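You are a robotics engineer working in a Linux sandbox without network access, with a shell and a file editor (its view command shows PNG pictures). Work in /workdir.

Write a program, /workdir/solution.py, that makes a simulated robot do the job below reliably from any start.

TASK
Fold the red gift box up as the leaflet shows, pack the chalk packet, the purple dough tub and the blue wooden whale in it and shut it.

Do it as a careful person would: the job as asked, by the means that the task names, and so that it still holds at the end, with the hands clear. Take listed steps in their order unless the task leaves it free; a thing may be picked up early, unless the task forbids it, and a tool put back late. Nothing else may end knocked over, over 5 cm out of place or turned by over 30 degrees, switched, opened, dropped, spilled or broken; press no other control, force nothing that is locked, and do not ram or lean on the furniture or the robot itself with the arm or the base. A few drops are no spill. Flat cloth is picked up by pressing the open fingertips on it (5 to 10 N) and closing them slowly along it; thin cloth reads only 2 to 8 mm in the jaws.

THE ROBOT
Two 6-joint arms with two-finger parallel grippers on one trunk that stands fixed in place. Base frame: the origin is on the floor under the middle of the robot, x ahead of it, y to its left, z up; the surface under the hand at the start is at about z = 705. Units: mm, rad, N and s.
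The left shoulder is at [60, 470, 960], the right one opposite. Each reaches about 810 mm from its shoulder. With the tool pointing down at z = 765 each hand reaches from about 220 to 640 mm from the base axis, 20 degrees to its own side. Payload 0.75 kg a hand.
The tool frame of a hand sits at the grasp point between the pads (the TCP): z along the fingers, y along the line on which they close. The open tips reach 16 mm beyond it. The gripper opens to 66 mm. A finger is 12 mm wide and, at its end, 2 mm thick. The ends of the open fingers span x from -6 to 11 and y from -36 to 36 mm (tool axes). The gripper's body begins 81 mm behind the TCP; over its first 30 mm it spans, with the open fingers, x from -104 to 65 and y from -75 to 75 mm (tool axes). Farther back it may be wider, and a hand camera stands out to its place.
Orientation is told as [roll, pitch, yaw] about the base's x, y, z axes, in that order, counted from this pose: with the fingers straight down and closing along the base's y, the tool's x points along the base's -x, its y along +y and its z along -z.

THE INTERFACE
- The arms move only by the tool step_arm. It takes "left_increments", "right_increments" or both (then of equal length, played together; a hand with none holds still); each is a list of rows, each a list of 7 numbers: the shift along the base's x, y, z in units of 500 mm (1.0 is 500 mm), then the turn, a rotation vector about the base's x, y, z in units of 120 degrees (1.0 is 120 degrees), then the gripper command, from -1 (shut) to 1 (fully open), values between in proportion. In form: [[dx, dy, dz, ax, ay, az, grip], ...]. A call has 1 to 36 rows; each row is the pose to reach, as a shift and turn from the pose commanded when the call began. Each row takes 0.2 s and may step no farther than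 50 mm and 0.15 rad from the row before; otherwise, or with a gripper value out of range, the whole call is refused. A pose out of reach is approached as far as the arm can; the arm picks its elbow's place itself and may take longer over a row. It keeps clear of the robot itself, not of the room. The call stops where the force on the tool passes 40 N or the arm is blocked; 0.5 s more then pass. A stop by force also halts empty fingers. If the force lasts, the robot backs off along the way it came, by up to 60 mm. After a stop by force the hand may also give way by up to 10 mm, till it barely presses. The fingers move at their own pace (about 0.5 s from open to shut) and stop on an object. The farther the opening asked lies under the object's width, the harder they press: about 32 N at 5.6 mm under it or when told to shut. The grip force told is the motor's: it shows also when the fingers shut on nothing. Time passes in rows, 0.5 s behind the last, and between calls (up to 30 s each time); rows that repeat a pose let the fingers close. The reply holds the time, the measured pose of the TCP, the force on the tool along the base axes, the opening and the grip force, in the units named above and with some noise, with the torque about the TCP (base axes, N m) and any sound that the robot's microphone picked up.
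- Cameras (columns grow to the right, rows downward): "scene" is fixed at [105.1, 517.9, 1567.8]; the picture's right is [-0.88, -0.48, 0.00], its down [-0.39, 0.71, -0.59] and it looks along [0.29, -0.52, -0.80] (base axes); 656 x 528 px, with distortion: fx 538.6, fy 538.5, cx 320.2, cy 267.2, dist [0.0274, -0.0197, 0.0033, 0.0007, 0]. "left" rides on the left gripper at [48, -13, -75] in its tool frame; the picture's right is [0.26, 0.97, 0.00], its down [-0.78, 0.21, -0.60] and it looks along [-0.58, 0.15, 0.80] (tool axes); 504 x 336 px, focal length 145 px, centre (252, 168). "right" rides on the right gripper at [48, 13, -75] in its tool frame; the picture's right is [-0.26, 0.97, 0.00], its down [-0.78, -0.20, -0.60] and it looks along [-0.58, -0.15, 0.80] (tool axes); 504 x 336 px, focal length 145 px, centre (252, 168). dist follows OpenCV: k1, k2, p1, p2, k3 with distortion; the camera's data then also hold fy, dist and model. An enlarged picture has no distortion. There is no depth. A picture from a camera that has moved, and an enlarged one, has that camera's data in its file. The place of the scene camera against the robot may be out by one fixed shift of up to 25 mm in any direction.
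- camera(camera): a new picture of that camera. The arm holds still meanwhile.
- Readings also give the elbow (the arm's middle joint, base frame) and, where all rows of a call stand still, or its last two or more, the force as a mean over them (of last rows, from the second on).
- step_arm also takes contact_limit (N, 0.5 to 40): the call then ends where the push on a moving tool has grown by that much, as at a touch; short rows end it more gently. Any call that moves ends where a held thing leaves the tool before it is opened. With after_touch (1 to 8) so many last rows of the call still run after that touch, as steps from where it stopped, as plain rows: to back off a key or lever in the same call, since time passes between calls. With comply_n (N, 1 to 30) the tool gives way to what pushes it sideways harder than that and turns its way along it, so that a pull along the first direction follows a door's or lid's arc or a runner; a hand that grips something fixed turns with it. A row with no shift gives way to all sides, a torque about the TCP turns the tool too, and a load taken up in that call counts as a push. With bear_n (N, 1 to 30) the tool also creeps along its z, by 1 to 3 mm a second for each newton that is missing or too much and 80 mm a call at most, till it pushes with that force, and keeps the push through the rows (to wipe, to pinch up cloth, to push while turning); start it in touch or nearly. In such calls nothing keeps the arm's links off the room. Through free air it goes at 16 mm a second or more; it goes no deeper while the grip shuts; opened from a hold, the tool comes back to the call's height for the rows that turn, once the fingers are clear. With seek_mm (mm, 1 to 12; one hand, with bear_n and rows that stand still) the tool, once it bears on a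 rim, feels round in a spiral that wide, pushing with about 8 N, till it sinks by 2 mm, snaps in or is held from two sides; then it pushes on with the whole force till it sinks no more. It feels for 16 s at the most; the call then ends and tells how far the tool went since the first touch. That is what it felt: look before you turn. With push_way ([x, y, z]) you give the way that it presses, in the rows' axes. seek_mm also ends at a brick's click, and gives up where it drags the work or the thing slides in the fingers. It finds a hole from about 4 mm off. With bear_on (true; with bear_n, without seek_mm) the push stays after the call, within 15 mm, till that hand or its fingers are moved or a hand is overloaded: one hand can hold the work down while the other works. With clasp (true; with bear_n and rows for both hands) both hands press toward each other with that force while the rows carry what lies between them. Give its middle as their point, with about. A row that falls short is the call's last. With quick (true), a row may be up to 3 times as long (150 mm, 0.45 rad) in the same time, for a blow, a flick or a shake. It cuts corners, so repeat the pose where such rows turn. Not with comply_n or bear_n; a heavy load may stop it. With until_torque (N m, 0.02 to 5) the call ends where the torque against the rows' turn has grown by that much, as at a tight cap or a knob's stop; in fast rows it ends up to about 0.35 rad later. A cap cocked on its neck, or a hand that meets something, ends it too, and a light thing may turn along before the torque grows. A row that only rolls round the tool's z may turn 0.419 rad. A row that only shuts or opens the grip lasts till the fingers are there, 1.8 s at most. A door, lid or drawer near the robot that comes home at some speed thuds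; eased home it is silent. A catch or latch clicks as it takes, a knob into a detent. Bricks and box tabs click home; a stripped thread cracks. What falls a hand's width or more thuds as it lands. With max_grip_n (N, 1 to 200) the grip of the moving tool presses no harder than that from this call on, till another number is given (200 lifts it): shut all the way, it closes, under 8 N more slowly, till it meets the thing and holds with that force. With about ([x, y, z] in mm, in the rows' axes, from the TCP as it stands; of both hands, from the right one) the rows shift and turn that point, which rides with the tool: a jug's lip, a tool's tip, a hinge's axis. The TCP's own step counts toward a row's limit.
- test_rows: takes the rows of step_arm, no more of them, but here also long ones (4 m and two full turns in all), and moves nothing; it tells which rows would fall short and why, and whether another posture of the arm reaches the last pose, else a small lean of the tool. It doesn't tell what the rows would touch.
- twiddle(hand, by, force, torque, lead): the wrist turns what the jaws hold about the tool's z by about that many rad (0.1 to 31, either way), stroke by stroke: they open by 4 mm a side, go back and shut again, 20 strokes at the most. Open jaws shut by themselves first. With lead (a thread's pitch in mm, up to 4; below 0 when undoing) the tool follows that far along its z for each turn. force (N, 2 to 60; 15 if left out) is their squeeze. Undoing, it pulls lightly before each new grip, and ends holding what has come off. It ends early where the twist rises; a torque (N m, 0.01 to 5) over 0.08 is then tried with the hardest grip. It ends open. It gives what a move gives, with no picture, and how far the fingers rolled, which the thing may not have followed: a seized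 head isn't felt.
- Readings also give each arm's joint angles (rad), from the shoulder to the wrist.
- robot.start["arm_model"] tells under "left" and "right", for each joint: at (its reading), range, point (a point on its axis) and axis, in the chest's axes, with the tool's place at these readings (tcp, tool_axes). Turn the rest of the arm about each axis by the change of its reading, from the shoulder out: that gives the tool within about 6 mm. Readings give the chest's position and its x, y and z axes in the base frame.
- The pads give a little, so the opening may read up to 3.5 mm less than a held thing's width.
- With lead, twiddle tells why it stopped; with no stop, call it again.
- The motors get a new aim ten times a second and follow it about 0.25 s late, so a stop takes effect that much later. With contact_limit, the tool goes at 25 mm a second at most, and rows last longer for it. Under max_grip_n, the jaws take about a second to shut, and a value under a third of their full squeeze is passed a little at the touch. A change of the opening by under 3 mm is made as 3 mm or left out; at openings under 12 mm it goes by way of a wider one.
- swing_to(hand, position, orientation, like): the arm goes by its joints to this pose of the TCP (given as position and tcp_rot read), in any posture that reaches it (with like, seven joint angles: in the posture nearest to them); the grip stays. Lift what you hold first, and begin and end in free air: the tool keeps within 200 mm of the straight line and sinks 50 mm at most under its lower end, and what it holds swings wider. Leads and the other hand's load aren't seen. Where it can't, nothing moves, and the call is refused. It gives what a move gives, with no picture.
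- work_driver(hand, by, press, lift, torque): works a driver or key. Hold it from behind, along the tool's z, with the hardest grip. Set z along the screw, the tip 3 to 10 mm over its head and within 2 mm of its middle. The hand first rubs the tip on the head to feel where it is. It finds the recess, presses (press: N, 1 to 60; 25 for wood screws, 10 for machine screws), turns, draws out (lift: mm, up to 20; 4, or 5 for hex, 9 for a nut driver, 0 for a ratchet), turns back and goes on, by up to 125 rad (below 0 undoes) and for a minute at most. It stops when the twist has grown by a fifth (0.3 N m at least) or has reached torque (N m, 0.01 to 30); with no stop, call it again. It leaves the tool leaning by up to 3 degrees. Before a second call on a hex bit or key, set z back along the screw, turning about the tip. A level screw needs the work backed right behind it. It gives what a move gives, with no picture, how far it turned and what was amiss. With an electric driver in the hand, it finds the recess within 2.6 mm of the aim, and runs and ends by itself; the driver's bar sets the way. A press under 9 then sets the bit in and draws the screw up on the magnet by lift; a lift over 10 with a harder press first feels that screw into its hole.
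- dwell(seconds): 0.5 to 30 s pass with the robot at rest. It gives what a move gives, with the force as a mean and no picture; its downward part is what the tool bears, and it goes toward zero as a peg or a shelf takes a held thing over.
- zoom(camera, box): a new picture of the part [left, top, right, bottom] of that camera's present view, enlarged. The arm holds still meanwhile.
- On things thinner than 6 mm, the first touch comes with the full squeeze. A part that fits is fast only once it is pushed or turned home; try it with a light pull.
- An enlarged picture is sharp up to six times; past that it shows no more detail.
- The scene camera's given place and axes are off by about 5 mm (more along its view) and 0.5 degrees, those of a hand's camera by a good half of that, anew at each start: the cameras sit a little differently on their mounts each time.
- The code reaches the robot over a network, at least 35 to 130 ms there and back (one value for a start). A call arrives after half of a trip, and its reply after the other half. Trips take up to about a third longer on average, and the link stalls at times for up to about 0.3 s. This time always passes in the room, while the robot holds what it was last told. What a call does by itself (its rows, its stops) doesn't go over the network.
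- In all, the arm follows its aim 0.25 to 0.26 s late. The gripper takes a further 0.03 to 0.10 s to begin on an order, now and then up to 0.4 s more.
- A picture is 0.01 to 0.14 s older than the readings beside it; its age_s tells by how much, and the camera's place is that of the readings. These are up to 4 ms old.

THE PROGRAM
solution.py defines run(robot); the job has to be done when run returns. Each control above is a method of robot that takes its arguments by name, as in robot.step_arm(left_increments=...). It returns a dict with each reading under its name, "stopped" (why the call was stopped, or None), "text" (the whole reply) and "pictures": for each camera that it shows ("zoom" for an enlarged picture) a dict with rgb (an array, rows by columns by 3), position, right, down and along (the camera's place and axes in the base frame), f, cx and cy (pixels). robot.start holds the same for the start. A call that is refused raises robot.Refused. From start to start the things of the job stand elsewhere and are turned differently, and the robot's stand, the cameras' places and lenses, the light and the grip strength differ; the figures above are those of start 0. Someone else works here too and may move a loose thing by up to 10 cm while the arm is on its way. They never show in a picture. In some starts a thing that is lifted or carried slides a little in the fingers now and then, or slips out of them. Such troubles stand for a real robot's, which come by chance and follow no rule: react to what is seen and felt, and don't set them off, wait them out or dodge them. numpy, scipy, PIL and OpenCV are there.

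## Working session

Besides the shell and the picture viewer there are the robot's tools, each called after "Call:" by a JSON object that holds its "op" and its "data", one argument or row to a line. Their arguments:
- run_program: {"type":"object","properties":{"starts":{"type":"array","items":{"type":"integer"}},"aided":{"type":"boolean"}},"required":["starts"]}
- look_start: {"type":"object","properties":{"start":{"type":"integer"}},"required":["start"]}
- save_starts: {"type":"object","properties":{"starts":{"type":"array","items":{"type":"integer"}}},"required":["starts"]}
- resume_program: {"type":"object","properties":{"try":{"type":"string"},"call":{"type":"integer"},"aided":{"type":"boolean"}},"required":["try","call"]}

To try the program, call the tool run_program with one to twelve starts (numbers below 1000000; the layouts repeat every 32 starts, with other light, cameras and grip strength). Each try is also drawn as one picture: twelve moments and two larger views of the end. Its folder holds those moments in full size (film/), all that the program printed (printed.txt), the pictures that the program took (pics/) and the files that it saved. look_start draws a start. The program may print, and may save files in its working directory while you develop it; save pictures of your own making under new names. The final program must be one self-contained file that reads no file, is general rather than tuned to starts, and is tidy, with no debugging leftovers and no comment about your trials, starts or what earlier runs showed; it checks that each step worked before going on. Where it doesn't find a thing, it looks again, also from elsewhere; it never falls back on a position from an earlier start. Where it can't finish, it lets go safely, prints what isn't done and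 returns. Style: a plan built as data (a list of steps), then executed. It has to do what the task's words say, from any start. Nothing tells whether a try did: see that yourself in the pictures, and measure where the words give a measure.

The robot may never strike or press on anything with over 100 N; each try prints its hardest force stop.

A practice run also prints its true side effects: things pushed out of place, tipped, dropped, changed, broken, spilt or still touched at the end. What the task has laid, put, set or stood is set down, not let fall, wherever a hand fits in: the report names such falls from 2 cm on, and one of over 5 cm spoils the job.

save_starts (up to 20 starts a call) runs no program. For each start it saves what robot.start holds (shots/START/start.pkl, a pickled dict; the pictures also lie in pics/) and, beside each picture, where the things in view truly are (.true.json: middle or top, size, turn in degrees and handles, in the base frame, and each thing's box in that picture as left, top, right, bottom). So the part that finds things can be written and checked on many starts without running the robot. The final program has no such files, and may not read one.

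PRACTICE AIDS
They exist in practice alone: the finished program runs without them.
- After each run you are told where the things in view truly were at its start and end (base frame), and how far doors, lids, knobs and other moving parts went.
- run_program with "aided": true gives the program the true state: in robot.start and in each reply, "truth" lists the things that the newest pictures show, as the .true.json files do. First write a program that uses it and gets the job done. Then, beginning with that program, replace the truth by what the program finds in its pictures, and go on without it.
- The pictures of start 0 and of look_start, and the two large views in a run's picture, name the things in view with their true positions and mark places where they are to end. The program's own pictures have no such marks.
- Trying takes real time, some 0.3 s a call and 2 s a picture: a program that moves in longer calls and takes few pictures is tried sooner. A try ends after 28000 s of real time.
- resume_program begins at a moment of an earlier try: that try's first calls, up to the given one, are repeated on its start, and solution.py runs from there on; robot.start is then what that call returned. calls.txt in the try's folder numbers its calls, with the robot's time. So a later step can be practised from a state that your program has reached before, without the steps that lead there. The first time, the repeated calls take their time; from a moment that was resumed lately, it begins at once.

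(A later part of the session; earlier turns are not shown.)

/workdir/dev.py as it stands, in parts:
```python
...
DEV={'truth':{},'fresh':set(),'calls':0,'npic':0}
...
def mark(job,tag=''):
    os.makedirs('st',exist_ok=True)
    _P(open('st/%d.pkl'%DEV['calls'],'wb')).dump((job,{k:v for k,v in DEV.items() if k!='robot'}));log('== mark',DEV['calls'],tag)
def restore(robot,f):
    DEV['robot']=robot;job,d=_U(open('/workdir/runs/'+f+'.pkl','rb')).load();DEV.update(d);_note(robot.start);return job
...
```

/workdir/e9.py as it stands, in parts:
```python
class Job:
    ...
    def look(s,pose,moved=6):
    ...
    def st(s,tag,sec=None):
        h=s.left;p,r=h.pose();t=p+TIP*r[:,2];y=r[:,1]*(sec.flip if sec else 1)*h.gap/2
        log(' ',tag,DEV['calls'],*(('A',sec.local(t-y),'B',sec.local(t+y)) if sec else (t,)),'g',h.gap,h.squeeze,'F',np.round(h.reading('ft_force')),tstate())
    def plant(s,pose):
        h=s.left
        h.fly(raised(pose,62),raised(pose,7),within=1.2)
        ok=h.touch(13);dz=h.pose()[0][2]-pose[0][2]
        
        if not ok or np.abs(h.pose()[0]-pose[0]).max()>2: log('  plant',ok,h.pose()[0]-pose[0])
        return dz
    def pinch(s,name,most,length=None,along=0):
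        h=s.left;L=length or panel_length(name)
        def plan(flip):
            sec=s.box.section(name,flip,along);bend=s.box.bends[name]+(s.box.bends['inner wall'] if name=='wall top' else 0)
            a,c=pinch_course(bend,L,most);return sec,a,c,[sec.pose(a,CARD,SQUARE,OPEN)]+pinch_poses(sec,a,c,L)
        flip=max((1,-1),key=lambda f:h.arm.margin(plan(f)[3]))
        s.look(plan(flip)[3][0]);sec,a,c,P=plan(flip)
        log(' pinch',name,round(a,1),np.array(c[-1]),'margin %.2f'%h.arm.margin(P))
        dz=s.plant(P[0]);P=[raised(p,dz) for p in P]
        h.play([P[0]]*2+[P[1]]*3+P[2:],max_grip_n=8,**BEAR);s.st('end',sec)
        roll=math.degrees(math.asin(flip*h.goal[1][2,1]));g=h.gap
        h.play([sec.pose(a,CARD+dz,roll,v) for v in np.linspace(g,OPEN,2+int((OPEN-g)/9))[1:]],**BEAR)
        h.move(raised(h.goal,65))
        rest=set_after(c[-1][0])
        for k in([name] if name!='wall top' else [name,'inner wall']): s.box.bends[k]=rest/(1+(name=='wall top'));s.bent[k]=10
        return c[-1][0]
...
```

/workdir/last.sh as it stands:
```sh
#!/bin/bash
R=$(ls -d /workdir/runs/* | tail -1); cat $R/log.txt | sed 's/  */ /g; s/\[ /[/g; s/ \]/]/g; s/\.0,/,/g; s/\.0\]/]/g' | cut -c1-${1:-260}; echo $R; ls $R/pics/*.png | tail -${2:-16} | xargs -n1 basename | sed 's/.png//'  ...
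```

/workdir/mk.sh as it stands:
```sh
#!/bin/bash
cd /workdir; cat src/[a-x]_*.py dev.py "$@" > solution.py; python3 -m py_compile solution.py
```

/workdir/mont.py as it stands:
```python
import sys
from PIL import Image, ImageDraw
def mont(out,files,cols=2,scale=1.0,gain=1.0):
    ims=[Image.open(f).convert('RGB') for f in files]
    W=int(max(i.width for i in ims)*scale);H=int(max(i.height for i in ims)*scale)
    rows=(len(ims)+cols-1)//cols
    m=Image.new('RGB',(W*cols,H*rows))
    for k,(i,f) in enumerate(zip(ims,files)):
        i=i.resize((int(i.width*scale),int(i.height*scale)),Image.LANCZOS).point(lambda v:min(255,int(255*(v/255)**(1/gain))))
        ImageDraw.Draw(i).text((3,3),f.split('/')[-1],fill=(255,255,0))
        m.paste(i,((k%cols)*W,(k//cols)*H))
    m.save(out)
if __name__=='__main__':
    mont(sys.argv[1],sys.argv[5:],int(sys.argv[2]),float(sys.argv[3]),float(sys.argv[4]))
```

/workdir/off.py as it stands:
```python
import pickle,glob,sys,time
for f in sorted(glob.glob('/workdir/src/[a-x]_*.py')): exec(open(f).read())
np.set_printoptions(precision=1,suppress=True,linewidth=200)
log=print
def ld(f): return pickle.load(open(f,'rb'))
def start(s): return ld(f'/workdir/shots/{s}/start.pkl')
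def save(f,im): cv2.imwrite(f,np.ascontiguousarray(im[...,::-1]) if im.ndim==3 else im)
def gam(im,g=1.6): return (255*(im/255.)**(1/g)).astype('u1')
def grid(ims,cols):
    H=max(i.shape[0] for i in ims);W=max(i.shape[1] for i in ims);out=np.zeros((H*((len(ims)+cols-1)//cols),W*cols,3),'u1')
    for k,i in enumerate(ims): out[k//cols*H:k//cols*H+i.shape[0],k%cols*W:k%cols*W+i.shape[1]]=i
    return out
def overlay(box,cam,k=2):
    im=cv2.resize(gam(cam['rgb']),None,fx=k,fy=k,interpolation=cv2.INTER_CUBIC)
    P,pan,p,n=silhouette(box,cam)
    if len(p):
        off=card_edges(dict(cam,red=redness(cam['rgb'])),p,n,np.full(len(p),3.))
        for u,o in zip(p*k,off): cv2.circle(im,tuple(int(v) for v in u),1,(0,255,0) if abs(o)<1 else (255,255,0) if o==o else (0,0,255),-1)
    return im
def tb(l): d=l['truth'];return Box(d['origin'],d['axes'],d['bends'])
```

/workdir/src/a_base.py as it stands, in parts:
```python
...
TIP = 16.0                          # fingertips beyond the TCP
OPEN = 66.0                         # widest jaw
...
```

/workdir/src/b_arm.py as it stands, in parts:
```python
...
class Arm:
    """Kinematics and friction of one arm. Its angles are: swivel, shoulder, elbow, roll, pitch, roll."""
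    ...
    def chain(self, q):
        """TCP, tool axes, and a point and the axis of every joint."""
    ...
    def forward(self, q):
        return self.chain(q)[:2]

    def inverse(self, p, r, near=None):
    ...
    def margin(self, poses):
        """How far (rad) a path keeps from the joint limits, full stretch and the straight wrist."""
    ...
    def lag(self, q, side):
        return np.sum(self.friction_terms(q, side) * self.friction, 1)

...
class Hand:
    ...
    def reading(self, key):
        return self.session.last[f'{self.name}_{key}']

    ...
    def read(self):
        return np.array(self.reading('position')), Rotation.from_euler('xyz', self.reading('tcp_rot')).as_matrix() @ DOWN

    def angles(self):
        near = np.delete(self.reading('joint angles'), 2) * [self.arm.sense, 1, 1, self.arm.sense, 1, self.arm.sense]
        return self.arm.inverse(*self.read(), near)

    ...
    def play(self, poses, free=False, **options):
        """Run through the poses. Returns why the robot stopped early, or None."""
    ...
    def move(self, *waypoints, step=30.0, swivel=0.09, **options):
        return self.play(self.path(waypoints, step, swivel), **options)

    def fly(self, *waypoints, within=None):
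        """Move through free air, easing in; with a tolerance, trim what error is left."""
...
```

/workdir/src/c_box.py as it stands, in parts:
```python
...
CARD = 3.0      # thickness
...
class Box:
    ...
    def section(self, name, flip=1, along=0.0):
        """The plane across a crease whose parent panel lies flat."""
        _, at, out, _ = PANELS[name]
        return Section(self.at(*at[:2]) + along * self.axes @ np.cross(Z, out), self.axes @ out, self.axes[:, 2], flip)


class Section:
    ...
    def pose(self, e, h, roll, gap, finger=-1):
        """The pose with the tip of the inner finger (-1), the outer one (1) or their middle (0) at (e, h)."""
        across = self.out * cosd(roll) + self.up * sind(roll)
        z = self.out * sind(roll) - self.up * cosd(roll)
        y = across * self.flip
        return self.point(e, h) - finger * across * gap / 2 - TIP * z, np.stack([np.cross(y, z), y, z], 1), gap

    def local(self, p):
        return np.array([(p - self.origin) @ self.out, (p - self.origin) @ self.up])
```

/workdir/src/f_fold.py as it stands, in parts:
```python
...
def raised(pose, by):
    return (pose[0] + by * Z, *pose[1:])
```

Call:
{"op": "resume_program", "data": {
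  "try": "015_start21",
  "call": 42,
  "aided": true
}}

```text
start 21: the program crashed; ended at 86 s after 3 calls; force stops 0; side effects: gift box is still touched; picture: runs/016_start21/film.png
truly, at the start (base frame, mm): red gift box middle [464.0, 389.0, 706.0], turned 176.0 degrees; chalk packet middle [569.0, -102.0, 720.0], turned -81.0 degrees; red gift box inside top [464.0, 388.0, 708.0], turned 176.0 degrees; purple dough tub middle [484.0, -118.0, 725.0], turned -86.0 degrees; blue wooden whale middle [400.0, -109.0, 720.0], turned -94.0 degrees; tray of presents middle [483.0, -108.0, 712.0], turned -86.0 degrees; red gift box lid middle [451.0, 191.0, 706.0], turned to 0.0 degrees (shut 90.0, open 0.0); red gift box right lid wing middle [344.0, 195.0, 706.0], turned to 0.0 degrees (shut 90.0, open 0.0); red gift box back wall middle [457.0, 287.0, 706.0], turned to -0.0 degrees (shut 90.0, open 0.0); red gift box lid flap middle [444.0, 98.0, 706.0], turned to 0.0 degrees (shut 90.0, open 0.0); red gift box right back ear middle [341.0, 296.0, 706.0], turned to 0.0 degrees (shut 90.0, open 0.0); red gift box left lid wing middle [557.0, 180.0, 706.0], turned to 0.0 degrees (shut 90.0, open 0.0); red gift box left back ear middle [574.0, 280.0, 706.0], turned to 0.0 degrees (shut 90.0, open 0.0); red gift box right side middle [348.0, 397.0, 706.0], turned to 0.0 degrees (shut 90.0, open 0.0); middle birch drawer middle [481.0, -178.0, 591.0], slid to 0.0 (shut 0.0, open 304.0); blue cylinder block middle [708.0, -93.0, 724.0], turned -73.0 degrees
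truly, at the end (base frame, mm): red gift box middle [515.0, 384.0, 868.0], turned -5.0 degrees; chalk packet middle [569.0, -102.0, 720.0], turned -81.0 degrees; red gift box inside top [516.0, 386.0, 868.0], turned -5.0 degrees; purple dough tub middle [484.0, -118.0, 725.0], turned -86.0 degrees; blue wooden whale middle [400.0, -109.0, 720.0], turned -94.0 degrees; red gift box right side middle [583.0, 379.0, 790.0], turned to 69.0 degrees (shut 90.0, open 0.0); red gift box right front ear middle [577.0, 277.0, 790.0], turned to -0.5 degrees (shut 90.0, open 0.0); red gift box right back ear middle [589.0, 481.0, 788.0], turned to -0.5 degrees (shut 90.0, open 0.0); red gift box front wall middle [509.0, 282.0, 869.0], turned to 0.2 degrees (shut 90.0, open 0.0); red gift box back wall middle [520.0, 486.0, 866.0], turned to -2.0 degrees (shut 90.0, open 0.0); red gift box wall top middle [507.0, 253.0, 869.0], turned to -0.0 degrees (shut 90.0, open 0.0); red gift box inner wall middle [506.0, 225.0, 869.0], turned to -0.0 degrees (shut 90.0, open 0.0); gift box leaflet middle [783.0, 381.0, 838.0], turned -79.0 degrees; red gift box left side middle [461.0, 389.0, 972.0], turned to 0.3 degrees (shut 90.0, open 0.0); red gift box right lid wing middle [571.0, 583.0, 769.0], turned to 0.1 degrees (shut 90.0, open 0.0); red gift box lid middle [522.0, 583.0, 863.0], turned to -1.3 degrees (shut 90.0, open 0.0)
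truly, parts that move: red gift box lid turns from 90 (shut) to 0 (open) degrees: 0 at the start, -1.7 to 0 on the way, -1.3 at the end; red gift box right lid wing turns from 90 (shut) to 0 (open) degrees: 0 at the start, 0 to 0.1 on the way, 0.1 at the end; red gift box back wall turns from 90 (shut) to 0 (open) degrees: -0 at the start, -3 to 0.1 on the way, -2 at the end; red gift box lid flap turns from 90 (shut) to 0 (open) degrees: 0 at the start, 0 to 0 on the way, 0 at the end; red gift box right back ear turns from 90 (shut) to 0 (open) degrees: 0 at the start, -3.9 to 0.1 on the way, -0.5 at the end; red gift box left lid wing turns from 90 (shut) to 0 (open) degrees: 0 at the start, 0 to 0 on the way, 0 at the end; red gift box left back ear turns from 90 (shut) to 0 (open) degrees: 0 at the start, 0 to 0.1 on the way, 0.1 at the end; red gift box right side turns from 90 (shut) to 0 (open) degrees: 0 at the start, 0 to 137 on the way, 69 at the end
Traceback (most recent call last):
  File "solution.py", line 779, in run
    if j.pinch(n,140)>120: break
       ~~~~~~~^^^^^^^
  File "solution.py", line 749, in pinch
    s.look(plan(flip)[3][0]);sec,a,c,P=plan(flip)
    ~~~~~~^^^^^^^^^^^^^^^^^^
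  File "solution.py", line 731, in look
    assert q>.3
           ^^^^
AssertionError
```

```bash
cd /workdir && ./last.sh 230 10; R=$(ls -d runs/* | tail -1); cat $R/printed.txt | tail -5
```

```text
look 45 0.23 [-8.2 -10. 3.2] -178.5 rs=78~7 | bw=-2 l=-1 rs=69 @515,384,868 y-5 t62
/workdir/runs/016_start21
058_left     ~~~~~~^^^^^^^^^^^^^^^^^^
  File "solution.py", line 731, in look
    assert q>.3
           ^^^^
AssertionError
```

```bash
cd /workdir && python3 mont.py v/a.png 2 0.9 1.5 runs/016_start21/pics/058_left.png runs/016_start21/film/11*.png; python3 - <<'E'
exec(open('off.py').read())
l=ld('runs/016_start21/looks/045.pkl');print(l['pic']['gap'])
E
```

```text
65.8
```

View /workdir/v/a.png

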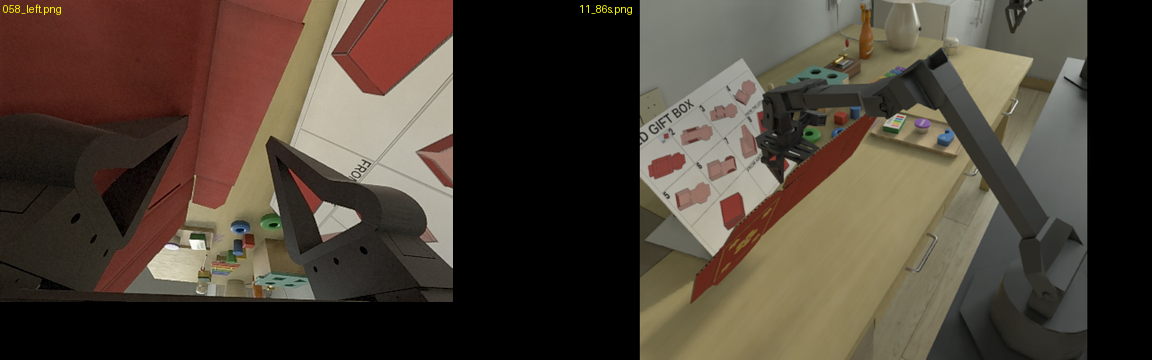

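```bash
cd /workdir && python3 - <<'E'
s=open('e9.py').read()
a=s.index("        h.play([sec.pose(a,CARD+dz,roll,v)");b=s.index("        rest=set_after")
s=s[:a]+"""        here=h.pose();e0,h0=sec.local(here[0]+TIP*here[1][:,2]-here[1][:,1]*flip*g/2)
        gs=np.linspace(g,OPEN,2+int((OPEN-g)/9));h.aim=h.arm.forward(h.angles()+h.arm.lag(h.angles(),h.arm.side))
        h.play([(*sec.pose(e0,h0+3,roll,v)[:2],w) for v,w in zip([*gs,OPEN],[h.goal[2],*gs])]);s.st('open',sec)
        h.move(raised(h.goal,65))
"""+s[b:]
open('e9.py','w').write(s)
E
cat > r.py <<'E'
def run(robot):
    j=restore(robot,'015_start21/st/17');h=j.left
    for k in range(3): j.pinch('right side',140)
    j.look(h.goal);mark(j)
    for roll,F in((47,8),(25,25),(35,15),(47,15),(35,25),(47,25)):
        sec=j.box.section('right side',max((1,-1),key=lambda f:h.arm.margin([j.box.section('right side',f).pose(-120,3,r,40) for r in(5,47)])))
        P=sec.pose(-120,CARD,5,40);j.look(P);sec=j.box.section('right side',sec.flip);P=sec.pose(-120,CARD,5,40)
        dz=j.plant(P);B=dict(bear_n=F,push_way=[0,0,-1])
        h.move(sec.pose(-120,3+dz,roll,40),**dict(B,bear_n=6))
        for k in range(2): h.play([h.goal]*5,**B)
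        j.st('press %d %d'%(roll,F),sec)
        h.move(sec.pose(-112,3+dz,roll,40),sec.pose(-120,3+dz,roll,40),step=2,**B);j.st('slid',sec)
        h.move(raised(h.goal,30));j.st('up',sec)
        if DEV['truth']['box']['tilt']>0: mark(j,'stuck');return
E
./mk.sh e9.py r.py
```

```text
(no output)
```

Call:
{"op": "resume_program", "data": {
  "try": "015_start21",
  "call": 17,
  "aided": true
}}

```text
start 21: the program ran to its end; ended at 196 s after 97 calls; force stops 0; side effects: none; picture: runs/017_start21/film.png
truly, at the start (base frame, mm): red gift box middle [464.0, 389.0, 706.0], turned 176.0 degrees; chalk packet middle [569.0, -102.0, 720.0], turned -81.0 degrees; red gift box inside top [464.0, 388.0, 708.0], turned 176.0 degrees; purple dough tub middle [484.0, -118.0, 725.0], turned -86.0 degrees; blue wooden whale middle [400.0, -109.0, 720.0], turned -94.0 degrees; tray of presents middle [483.0, -108.0, 712.0], turned -86.0 degrees; red gift box lid middle [451.0, 191.0, 706.0], turned to 0.0 degrees (shut 90.0, open 0.0); red gift box right lid wing middle [344.0, 195.0, 706.0], turned to 0.0 degrees (shut 90.0, open 0.0); red gift box back wall middle [457.0, 287.0, 706.0], turned to -0.0 degrees (shut 90.0, open 0.0); red gift box lid flap middle [444.0, 98.0, 706.0], turned to 0.0 degrees (shut 90.0, open 0.0); red gift box right back ear middle [341.0, 296.0, 706.0], turned to 0.0 degrees (shut 90.0, open 0.0); red gift box left lid wing middle [557.0, 180.0, 706.0], turned to 0.0 degrees (shut 90.0, open 0.0); red gift box left back ear middle [574.0, 280.0, 706.0], turned to 0.0 degrees (shut 90.0, open 0.0); red gift box right side middle [348.0, 397.0, 706.0], turned to 0.0 degrees (shut 90.0, open 0.0); middle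 birch drawer middle [481.0, -178.0, 591.0], slid to 0.0 (shut 0.0, open 304.0); blue cylinder block middle [708.0, -93.0, 724.0], turned -73.0 degrees
truly, at the end (base frame, mm): red gift box middle [462.0, 389.0, 706.0], turned 176.0 degrees; red gift box inside top [462.0, 387.0, 708.0], turned 176.0 degrees; purple dough tub middle [484.0, -118.0, 725.0], turned -86.0 degrees; blue wooden whale middle [400.0, -109.0, 720.0], turned -94.0 degrees; red gift box left side middle [579.0, 382.0, 707.0], turned to 0.1 degrees (shut 90.0, open 0.0); red gift box front wall middle [468.0, 491.0, 707.0], turned to 0.0 degrees (shut 90.0, open 0.0); red gift box back wall middle [456.0, 287.0, 706.0], turned to -0.0 degrees (shut 90.0, open 0.0); red gift box right side middle [362.0, 395.0, 731.0], turned to 69.3 degrees (shut 90.0, open 0.0); red gift box wall top middle [470.0, 520.0, 707.0], turned to -0.0 degrees (shut 90.0, open 0.0); red gift box left front ear middle [585.0, 484.0, 707.0], turned to 0.0 degrees (shut 90.0, open 0.0); red gift box left back ear middle [572.0, 280.0, 707.0], turned to 0.2 degrees (shut 90.0, open 0.0); red gift box right front ear middle [367.0, 498.0, 730.0], turned to -1.2 degrees (shut 90.0, open 0.0); red gift box right back ear middle [355.0, 294.0, 730.0], turned to -1.2 degrees (shut 90.0, open 0.0); red gift box inner wall middle [472.0, 548.0, 707.0], turned to -0.0 degrees (shut 90.0, open 0.0); red gift box lid middle [450.0, 190.0, 706.0], turned to 0.0 degrees (shut 90.0, open 0.0); left birch drawer middle [481.0, 244.0, 591.0], slid to 0.0 (shut 0.0, open 304.0)
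truly, parts that move: red gift box lid turns from 90 (shut) to 0 (open) degrees: 0 at the start, -0.1 to 0 on the way, 0 at the end; red gift box right lid wing turns from 90 (shut) to 0 (open) degrees: 0 at the start, 0 to 0 on the way, 0 at the end; red gift box back wall turns from 90 (shut) to 0 (open) degrees: -0 at the start, -0 to 0.1 on the way, -0 at the end; red gift box lid flap turns from 90 (shut) to 0 (open) degrees: 0 at the start, 0 to 0 on the way, 0 at the end; red gift box right back ear turns from 90 (shut) to 0 (open) degrees: 0 at the start, -2.4 to 0.1 on the way, -1.2 at the end; red gift box left lid wing turns from 90 (shut) to 0 (open) degrees: 0 at the start, 0 to 0 on the way, 0 at the end; red gift box left back ear turns from 90 (shut) to 0 (open) degrees: 0 at the start, 0 to 0.2 on the way, 0.2 at the end; red gift box right side turns from 90 (shut) to 0 (open) degrees: 0 at the start, 0 to 136.2 on the way, 69.3 at the end
```

```bash
cd /workdir && ./last.sh 230 1 | grep -v "^look\| pinch"
```

```text
 end 24 A [-9.7 4.7] B [33.2 39.4] g 55.2 3.9 F [-5. 2. 15.] rs=49 @464,389,706 y176 t0
 open 25 A [-9.1 4.4] B [41.6 45.4] g 65.2 0.0 F [2. -0. 5.] rs=20 @465,389,706 y176 t0
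 end 32 A [-12. 5.3] B [19.5 39.5] g 46.5 3.7 F [-5. 2. 14.] rs=82 @465,389,706 y176 t0
 open 33 A [-11.6 4.8] B [32.6 52.1] g 64.7 0.1 F [3. 0. 5.] rs=40 @469,388,706 y176 t0
 end 42 A [-21. 5.1] B [-12.3 14.6] g 12.9 5.6 F [-5. 2. 14.] rbe=-2 rfe=-2 rs=136 @469,388,706 y176 t0
 open 43 A [-21.2 4.7] B [23.7 51.6] g 65.0 0.1 F [3. -1. 5.] rbe=-1 rfe=-1 rs=70 @471,387,706 y176 t0
== mark 47 
 press 47 8 57 A [-121.1 5.] B [-90.8 28.5] g 38.4 0.0 F [3. 0. 11.] rbe=-1 rfe=-1 rs=70 @472,387,706 y176 t0
 slid 58 A [-120.4 5.1] B [-90.1 28.6] g 38.4 0.0 F [3. -0. 7.] rbe=-1 rfe=-1 rs=70 @471,387,706 y176 t0
 up 59 A [-114.7 13.4] B [-84.5 38.8] g 39.5 0.1 F [2. -0. -1.] rbe=-1 rfe=-1 rs=70 @470,387,707 y176 t0
 press 25 25 67 A [-121.9 4.7] B [-89. 19.6] g 36.1 0.1 F [-7. 2. 24.] rbe=-1 rfe=-1 rs=70 @471,387,706 y176 t0
 slid 68 A [-122.1 4.7] B [-89.9 18.9] g 35.3 0.0 F [-14. 3. 30.] rbe=-1 rfe=-1 rs=70 @471,387,706 y176 t0
 up 69 A [-115.6 8.6] B [-79.6 25.6] g 39.8 0.1 F [3. -0. -2.] rbe=-1 rfe=-1 rs=70 @470,387,707 y176 t0
 press 35 15 78 A [-122.7 5.1] B [-91.1 26.4] g 38.1 0.1 F [3. -1. 15.] rbe=-1 rfe=-1 rs=70 @471,387,706 y176 t0
 slid 79 A [-123.2 5.1] B [-92.2 26.1] g 37.5 0.0 F [-5. 0. 19.] rbe=-1 rfe=-1 rs=70 @471,387,706 y176 t0
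 up 80 A [-115.3 13.7] B [-82.5 37.2] g 40.3 0.0 F [4. -1. -2.] rbe=-1 rfe=-1 rs=69 @470,387,706 y176 t0
 press 47 15 88 A [-122. 5.1] B [-91.3 29.] g 38.9 0.1 F [6. -1. 15.] rbe=-1 rfe=-1 rs=69 @470,387,706 y176 t0
 slid 89 A [-122. 5.1] B [-91. 28.6] g 38.9 0.0 F [0. -0. 18.] rbe=-1 rfe=-1 rs=69 @470,387,706 y176 t0
 up 90 A [-114.4 9.9] B [-83.3 36.] g 40.6 0.1 F [-1. -0. -1.] rbe=-1 rfe=-1 rs=69 @469,388,706 y176 t0
 press 35 25 100 A [-121.2 4.9] B [-91.6 25.1] g 35.8 0.0 F [-6. 0. 23.] rbe=-1 rfe=-1 rs=69 @469,388,706 y176 t0
 slid 101 A [-121.5 4.9] B [-92.9 24.6] g 34.7 0.1 F [-11. 2. 29.] rbe=-1 rfe=-1 rs=69 @469,388,706 y176 t0
 up 102 A [-115.2 5.4] B [-82.9 28.7] g 39.8 0.0 F [5. -0. -2.] rbe=-1 rfe=-1 rs=69 @467,388,707 y176 t0
 press 47 25 112 A [-122.7 5.2] B [-92. 29.5] g 39.2 0.1 F [2. 0. 12.] rbe=-1 rfe=-1 rs=69 @468,388,706 y176 t0
 slid 113 A [-122.6 5.1] B [-93.1 27.4] g 37.0 0.1 F [-1. 1. 27.] rbe=-1 rfe=-1 rs=69 @468,388,706 y176 t0
 up 114 A [-116.1 5.6] B [-85. 30.7] g 40.0 0.2 F [4. -1. 0.] rbe=-1 rfe=-1 rs=69 @462,389,706 y176 t0
/workdir/runs/017_start21
130_left 
```

```bash
cd /workdir && cat > r.py <<'E'
def run(robot):
    j=restore(robot,'017_start21/st/47');h=j.left;D=[]
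    def rec(tag): D.append((tag,h.angles(),h.arm.inverse(*h.aim,h.angles()),np.array(h.reading('ft_force')),np.array(h.reading('wrist_torque')),h.arm.side.copy(),h.arm.lag(h.angles(),h.arm.side)))
    for name,e,roll in(('right side',-30,5),('left side',-10,5),('lid',-10,5),('front wall',-10,35)):
        sec=j.box.section(name,max((1,-1),key=lambda f:h.arm.margin([j.box.section(name,f).pose(e,3,r,20) for r in(5,roll)])))
        P=sec.pose(e,CARD,roll,20);j.look(sec.pose(e,CARD,0,20));rec('air');P=j.box.section(name,sec.flip).pose(e,CARD,roll,20)
        h.fly(raised(P,62));rec('air');h.fly(raised(P,7));rec('air')
        for d in(4,2,0,-2,-4,-6,-8,-10):
            h.play([raised(P,d)]*3);rec('%s %d'%(name,d))
            if h.reading('ft_force')[2]>22: break
        h.fly(raised(P,65));rec('air')
    pickle.dump(D,open('kp.pkl','wb'))
E
./mk.sh e9.py r.py
```

```text
(no output)
```

Call:
{"op": "resume_program", "data": {
  "try": "017_start21",
  "call": 47,
  "aided": true
}}

```text
start 21: the program ran to its end; ended at 161 s after 55 calls; force stops 0; side effects: none; picture: runs/018_start21/film.png
truly, at the start (base frame, mm): red gift box middle [464.0, 389.0, 706.0], turned 176.0 degrees; chalk packet middle [569.0, -102.0, 720.0], turned -81.0 degrees; red gift box inside top [464.0, 388.0, 708.0], turned 176.0 degrees; purple dough tub middle [484.0, -118.0, 725.0], turned -86.0 degrees; blue wooden whale middle [400.0, -109.0, 720.0], turned -94.0 degrees; tray of presents middle [483.0, -108.0, 712.0], turned -86.0 degrees; red gift box lid middle [451.0, 191.0, 706.0], turned to 0.0 degrees (shut 90.0, open 0.0); red gift box right lid wing middle [344.0, 195.0, 706.0], turned to 0.0 degrees (shut 90.0, open 0.0); red gift box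 back wall middle [457.0, 287.0, 706.0], turned to -0.0 degrees (shut 90.0, open 0.0); red gift box lid flap middle [444.0, 98.0, 706.0], turned to 0.0 degrees (shut 90.0, open 0.0); red gift box right back ear middle [341.0, 296.0, 706.0], turned to 0.0 degrees (shut 90.0, open 0.0); red gift box left lid wing middle [557.0, 180.0, 706.0], turned to 0.0 degrees (shut 90.0, open 0.0); red gift box left back ear middle [574.0, 280.0, 706.0], turned to 0.0 degrees (shut 90.0, open 0.0); red gift box right side middle [348.0, 397.0, 706.0], turned to 0.0 degrees (shut 90.0, open 0.0); middle birch drawer middle [481.0, -178.0, 591.0], slid to 0.0 (shut 0.0, open 304.0); blue cylinder block middle [708.0, -93.0, 724.0], turned -73.0 degrees
truly, at the end (base frame, mm): red gift box middle [482.0, 387.0, 707.0], turned 175.0 degrees; chalk packet middle [569.0, -102.0, 720.0], turned -81.0 degrees; red gift box inside top [482.0, 385.0, 708.0], turned 175.0 degrees; purple dough tub middle [484.0, -118.0, 725.0], turned -86.0 degrees; blue wooden whale middle [400.0, -109.0, 720.0], turned -94.0 degrees; red gift box front wall middle [490.0, 488.0, 707.0], turned to 0.1 degrees (shut 90.0, open 0.0); red gift box wall top middle [492.0, 517.0, 707.0], turned to -0.0 degrees (shut 90.0, open 0.0); red gift box right front ear middle [389.0, 497.0, 730.0], turned to -1.2 degrees (shut 90.0, open 0.0); red gift box inner wall middle [495.0, 546.0, 707.0], turned to -0.0 degrees (shut 90.0, open 0.0); red gift box right side middle [381.0, 395.0, 731.0], turned to 69.4 degrees (shut 90.0, open 0.0); red gift box left front ear middle [607.0, 479.0, 707.0], turned to 0.0 degrees (shut 90.0, open 0.0); red gift box left side middle [598.0, 377.0, 707.0], turned to 0.1 degrees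 (shut 90.0, open 0.0); red gift box back wall middle [473.0, 285.0, 707.0], turned to -0.0 degrees (shut 90.0, open 0.0); red gift box right back ear middle [373.0, 293.0, 730.0], turned to -1.3 degrees (shut 90.0, open 0.0); red gift box lid middle [465.0, 188.0, 706.0], turned to 0.0 degrees (shut 90.0, open 0.0); left birch drawer middle [481.0, 244.0, 591.0], slid to 0.0 (shut 0.0, open 304.0)
truly, parts that move: red gift box lid turns from 90 (shut) to 0 (open) degrees: 0 at the start, -0.1 to 0.3 on the way, 0 at the end; red gift box right lid wing turns from 90 (shut) to 0 (open) degrees: 0 at the start, 0 to 0 on the way, 0 at the end; red gift box back wall turns from 90 (shut) to 0 (open) degrees: -0 at the start, -0 to 0.1 on the way, -0 at the end; red gift box lid flap turns from 90 (shut) to 0 (open) degrees: 0 at the start, 0 to 0 on the way, 0 at the end; red gift box right back ear turns from 90 (shut) to 0 (open) degrees: 0 at the start, -2.4 to 0.1 on the way, -1.3 at the end; red gift box left lid wing turns from 90 (shut) to 0 (open) degrees: 0 at the start, 0 to 0 on the way, 0 at the end; red gift box left back ear turns from 90 (shut) to 0 (open) degrees: 0 at the start, 0 to 0.2 on the way, 0.2 at the end; red gift box right side turns from 90 (shut) to 0 (open) degrees: 0 at the start, 0 to 136.2 on the way, 69.4 at the end
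```

```bash
cd /workdir && cat > t.py <<'E'
exec(open('off.py').read())
a=Arm(start(21),'left');D=ld(sorted(glob.glob('runs/*/kp.pkl'))[-1]);A=[];B=[]
for tag,q,c,F,M,side,lag in D:
    p,r,P,ax=a.chain(q);tau=np.cross(ax,p-P)@F/1000+ax@M;A.append(c-q);B.append(-tau)
    if tag[:4] in('righ','left') or len(A)<4: print(tag,'%.1f'%p[2],F,((c-q)*1000).round(),(lag*1000).round(),(-tau).round(1))
A=np.array(A);B=np.array(B)
for j in range(6):
    x=np.linalg.lstsq(np.c_[A[:,j],np.ones(len(A))],B[:,j],rcond=None)[0];print(j,x.round(2).tolist(),np.std(B[:,j]-A[:,j]*x[0]).round(2),B[:,j].std().round(2))
E
python3 t.py
```

```text
air 826.2 [-1.8 -0.3  0.4] [  3.  -2. -13.  -2.   2.   1.] [ 4. -4. -9.  2.  3. -3.] [ 0.2 -0.1 -0.6  0.1 -0.3 -0. ]
air 787.5 [-2.6  1.   0.4] [-0. -5. -8. -3. -1.  5.] [ 4. -5. -8. -6. -1.  4.] [-0.2 -0.3 -1.  -0.  -0.5 -0. ]
air 733.0 [-2.2 -0.5  0.6] [ -4.  -3. -11.   1.   4.  -3.] [-4. -5. -8. -3. -1.  4.] [ 0.3 -0.2 -0.8  0.2 -0.4  0. ]
right side 4 729.1 [-1.7  0.1  1.5] [-4. -7. -8.  1. -4. -4.] [-3. -5. -8.  2. -1. -3.] [ 0.1  0.1 -0.6  0.1 -0.4  0. ]
right side 2 727.4 [-2.   1.   0.9] [-1. -6. -8.  0. -5. -3.] [-4. -5. -8.  0. -1. -3.] [-0.2 -0.2 -0.9 -0.  -0.5  0. ]
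right side 0 726.3 [-2.3 -0.7  4.6] [ 4. -3. -9.  3. -3. -3.] [ 4. -5. -8. -0. -1.  0.] [ 0.4  1.1 -0.4  0.2 -0.6 -0. ]
right side -2 726.3 [-3.1  0.8  6.5] [ 3.  3. -9.  3. -6. -3.] [ 3. -5. -8.  2. -1. -3.] [-0.   1.5 -0.6 -0.  -0.9 -0. ]
right side -4 726.2 [-6.3  1.2 14.1] [  1.   8.  -8.   1. -11.  -1.] [ 1. -5. -8.  2. -1. -3.] [ 0.   3.5 -0.9  0.  -1.6  0. ]
right side -6 726.1 [-6.4  1.7 19.4] [  0.  12.  -8.  -1. -16.   6.] [ 1. -5. -8. -0. -1.  4.] [-0.1  5.3 -0.3 -0.1 -1.8 -0. ]
right side -8 725.8 [-9.2  3.  24.6] [ -3.  17.  -7.  -4. -19.   6.] [-2. -5. -8. -3. -1.  4.] [-0.3  6.5 -0.9 -0.1 -2.5 -0. ]
left side 4 726.2 [-2.6  1.6  0.6] [ -4.  -7. -13.  -2.   2.   5.] [ -4.  -9. -10.  -6.  -0.   2.] [-0.6 -0.3 -0.9 -0.2 -0.5  0. ]
left side 2 724.3 [-2.1  1.2  1.4] [ -2.  -8. -10.   1.  -3.   7.] [ -4.  -9. -10.   2.  -0.   4.] [-0.4  0.1 -0.6 -0.1 -0.5  0. ]
left side 0 723.9 [-1.6  0.2  1.4] [  5.  -5. -10.  -1.  -1.   3.] [  4.  -9. -10.  -2.  -0.   4.] [ 0.   0.3 -0.4 -0.  -0.4 -0. ]
left side -2 723.9 [-4.9  0.3  5.2] [ 5. -2. -9.  0. -2. -2.] [  4.  -9. -10.   0.  -0.  -0.] [ 0.3  1.5 -0.6  0.1 -0.9 -0. ]
left side -4 723.7 [-5.  -0.2  8.8] [ 4.  2. -9.  2. -4. -5.] [  4.  -9. -10.   1.  -0.  -3.] [ 0.5  3.2  0.1  0.2 -1.1  0. ]
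left side -6 723.6 [-5.4  0.7 11.5] [ 5.  5. -8.  3. -9. -5.] [  4.  -9. -10.   2.  -0.  -3.] [ 0.1  4.4  0.5 -0.  -1.3 -0. ]
left side -8 723.5 [-6.5  0.9 15.8] [ 4.  9. -5.  3. -6. -5.] [ 4. -9. -6.  2. -0. -3.] [ 0.1  6.3  1.1  0.  -1.5  0. ]
left side -10 723.4 [-8.   1.1 18.3] [ 4. 13. -7.  3. -7. -3.] [ 4. -9. -7.  2. -0. -3.] [ 0.1  7.1  1.  -0.  -1.8 -0. ]
0 [63.63, -0.0] 0.24 0.33
1 [154.7, 2.41] 1.84 2.77
2 [83.6, 0.63] 0.51 0.67
3 [5.37, -0.0] 0.1 0.1
4 [118.63, -0.52] 0.61 1.01
5 [3.59, -0.0] 0.04 0.04
```

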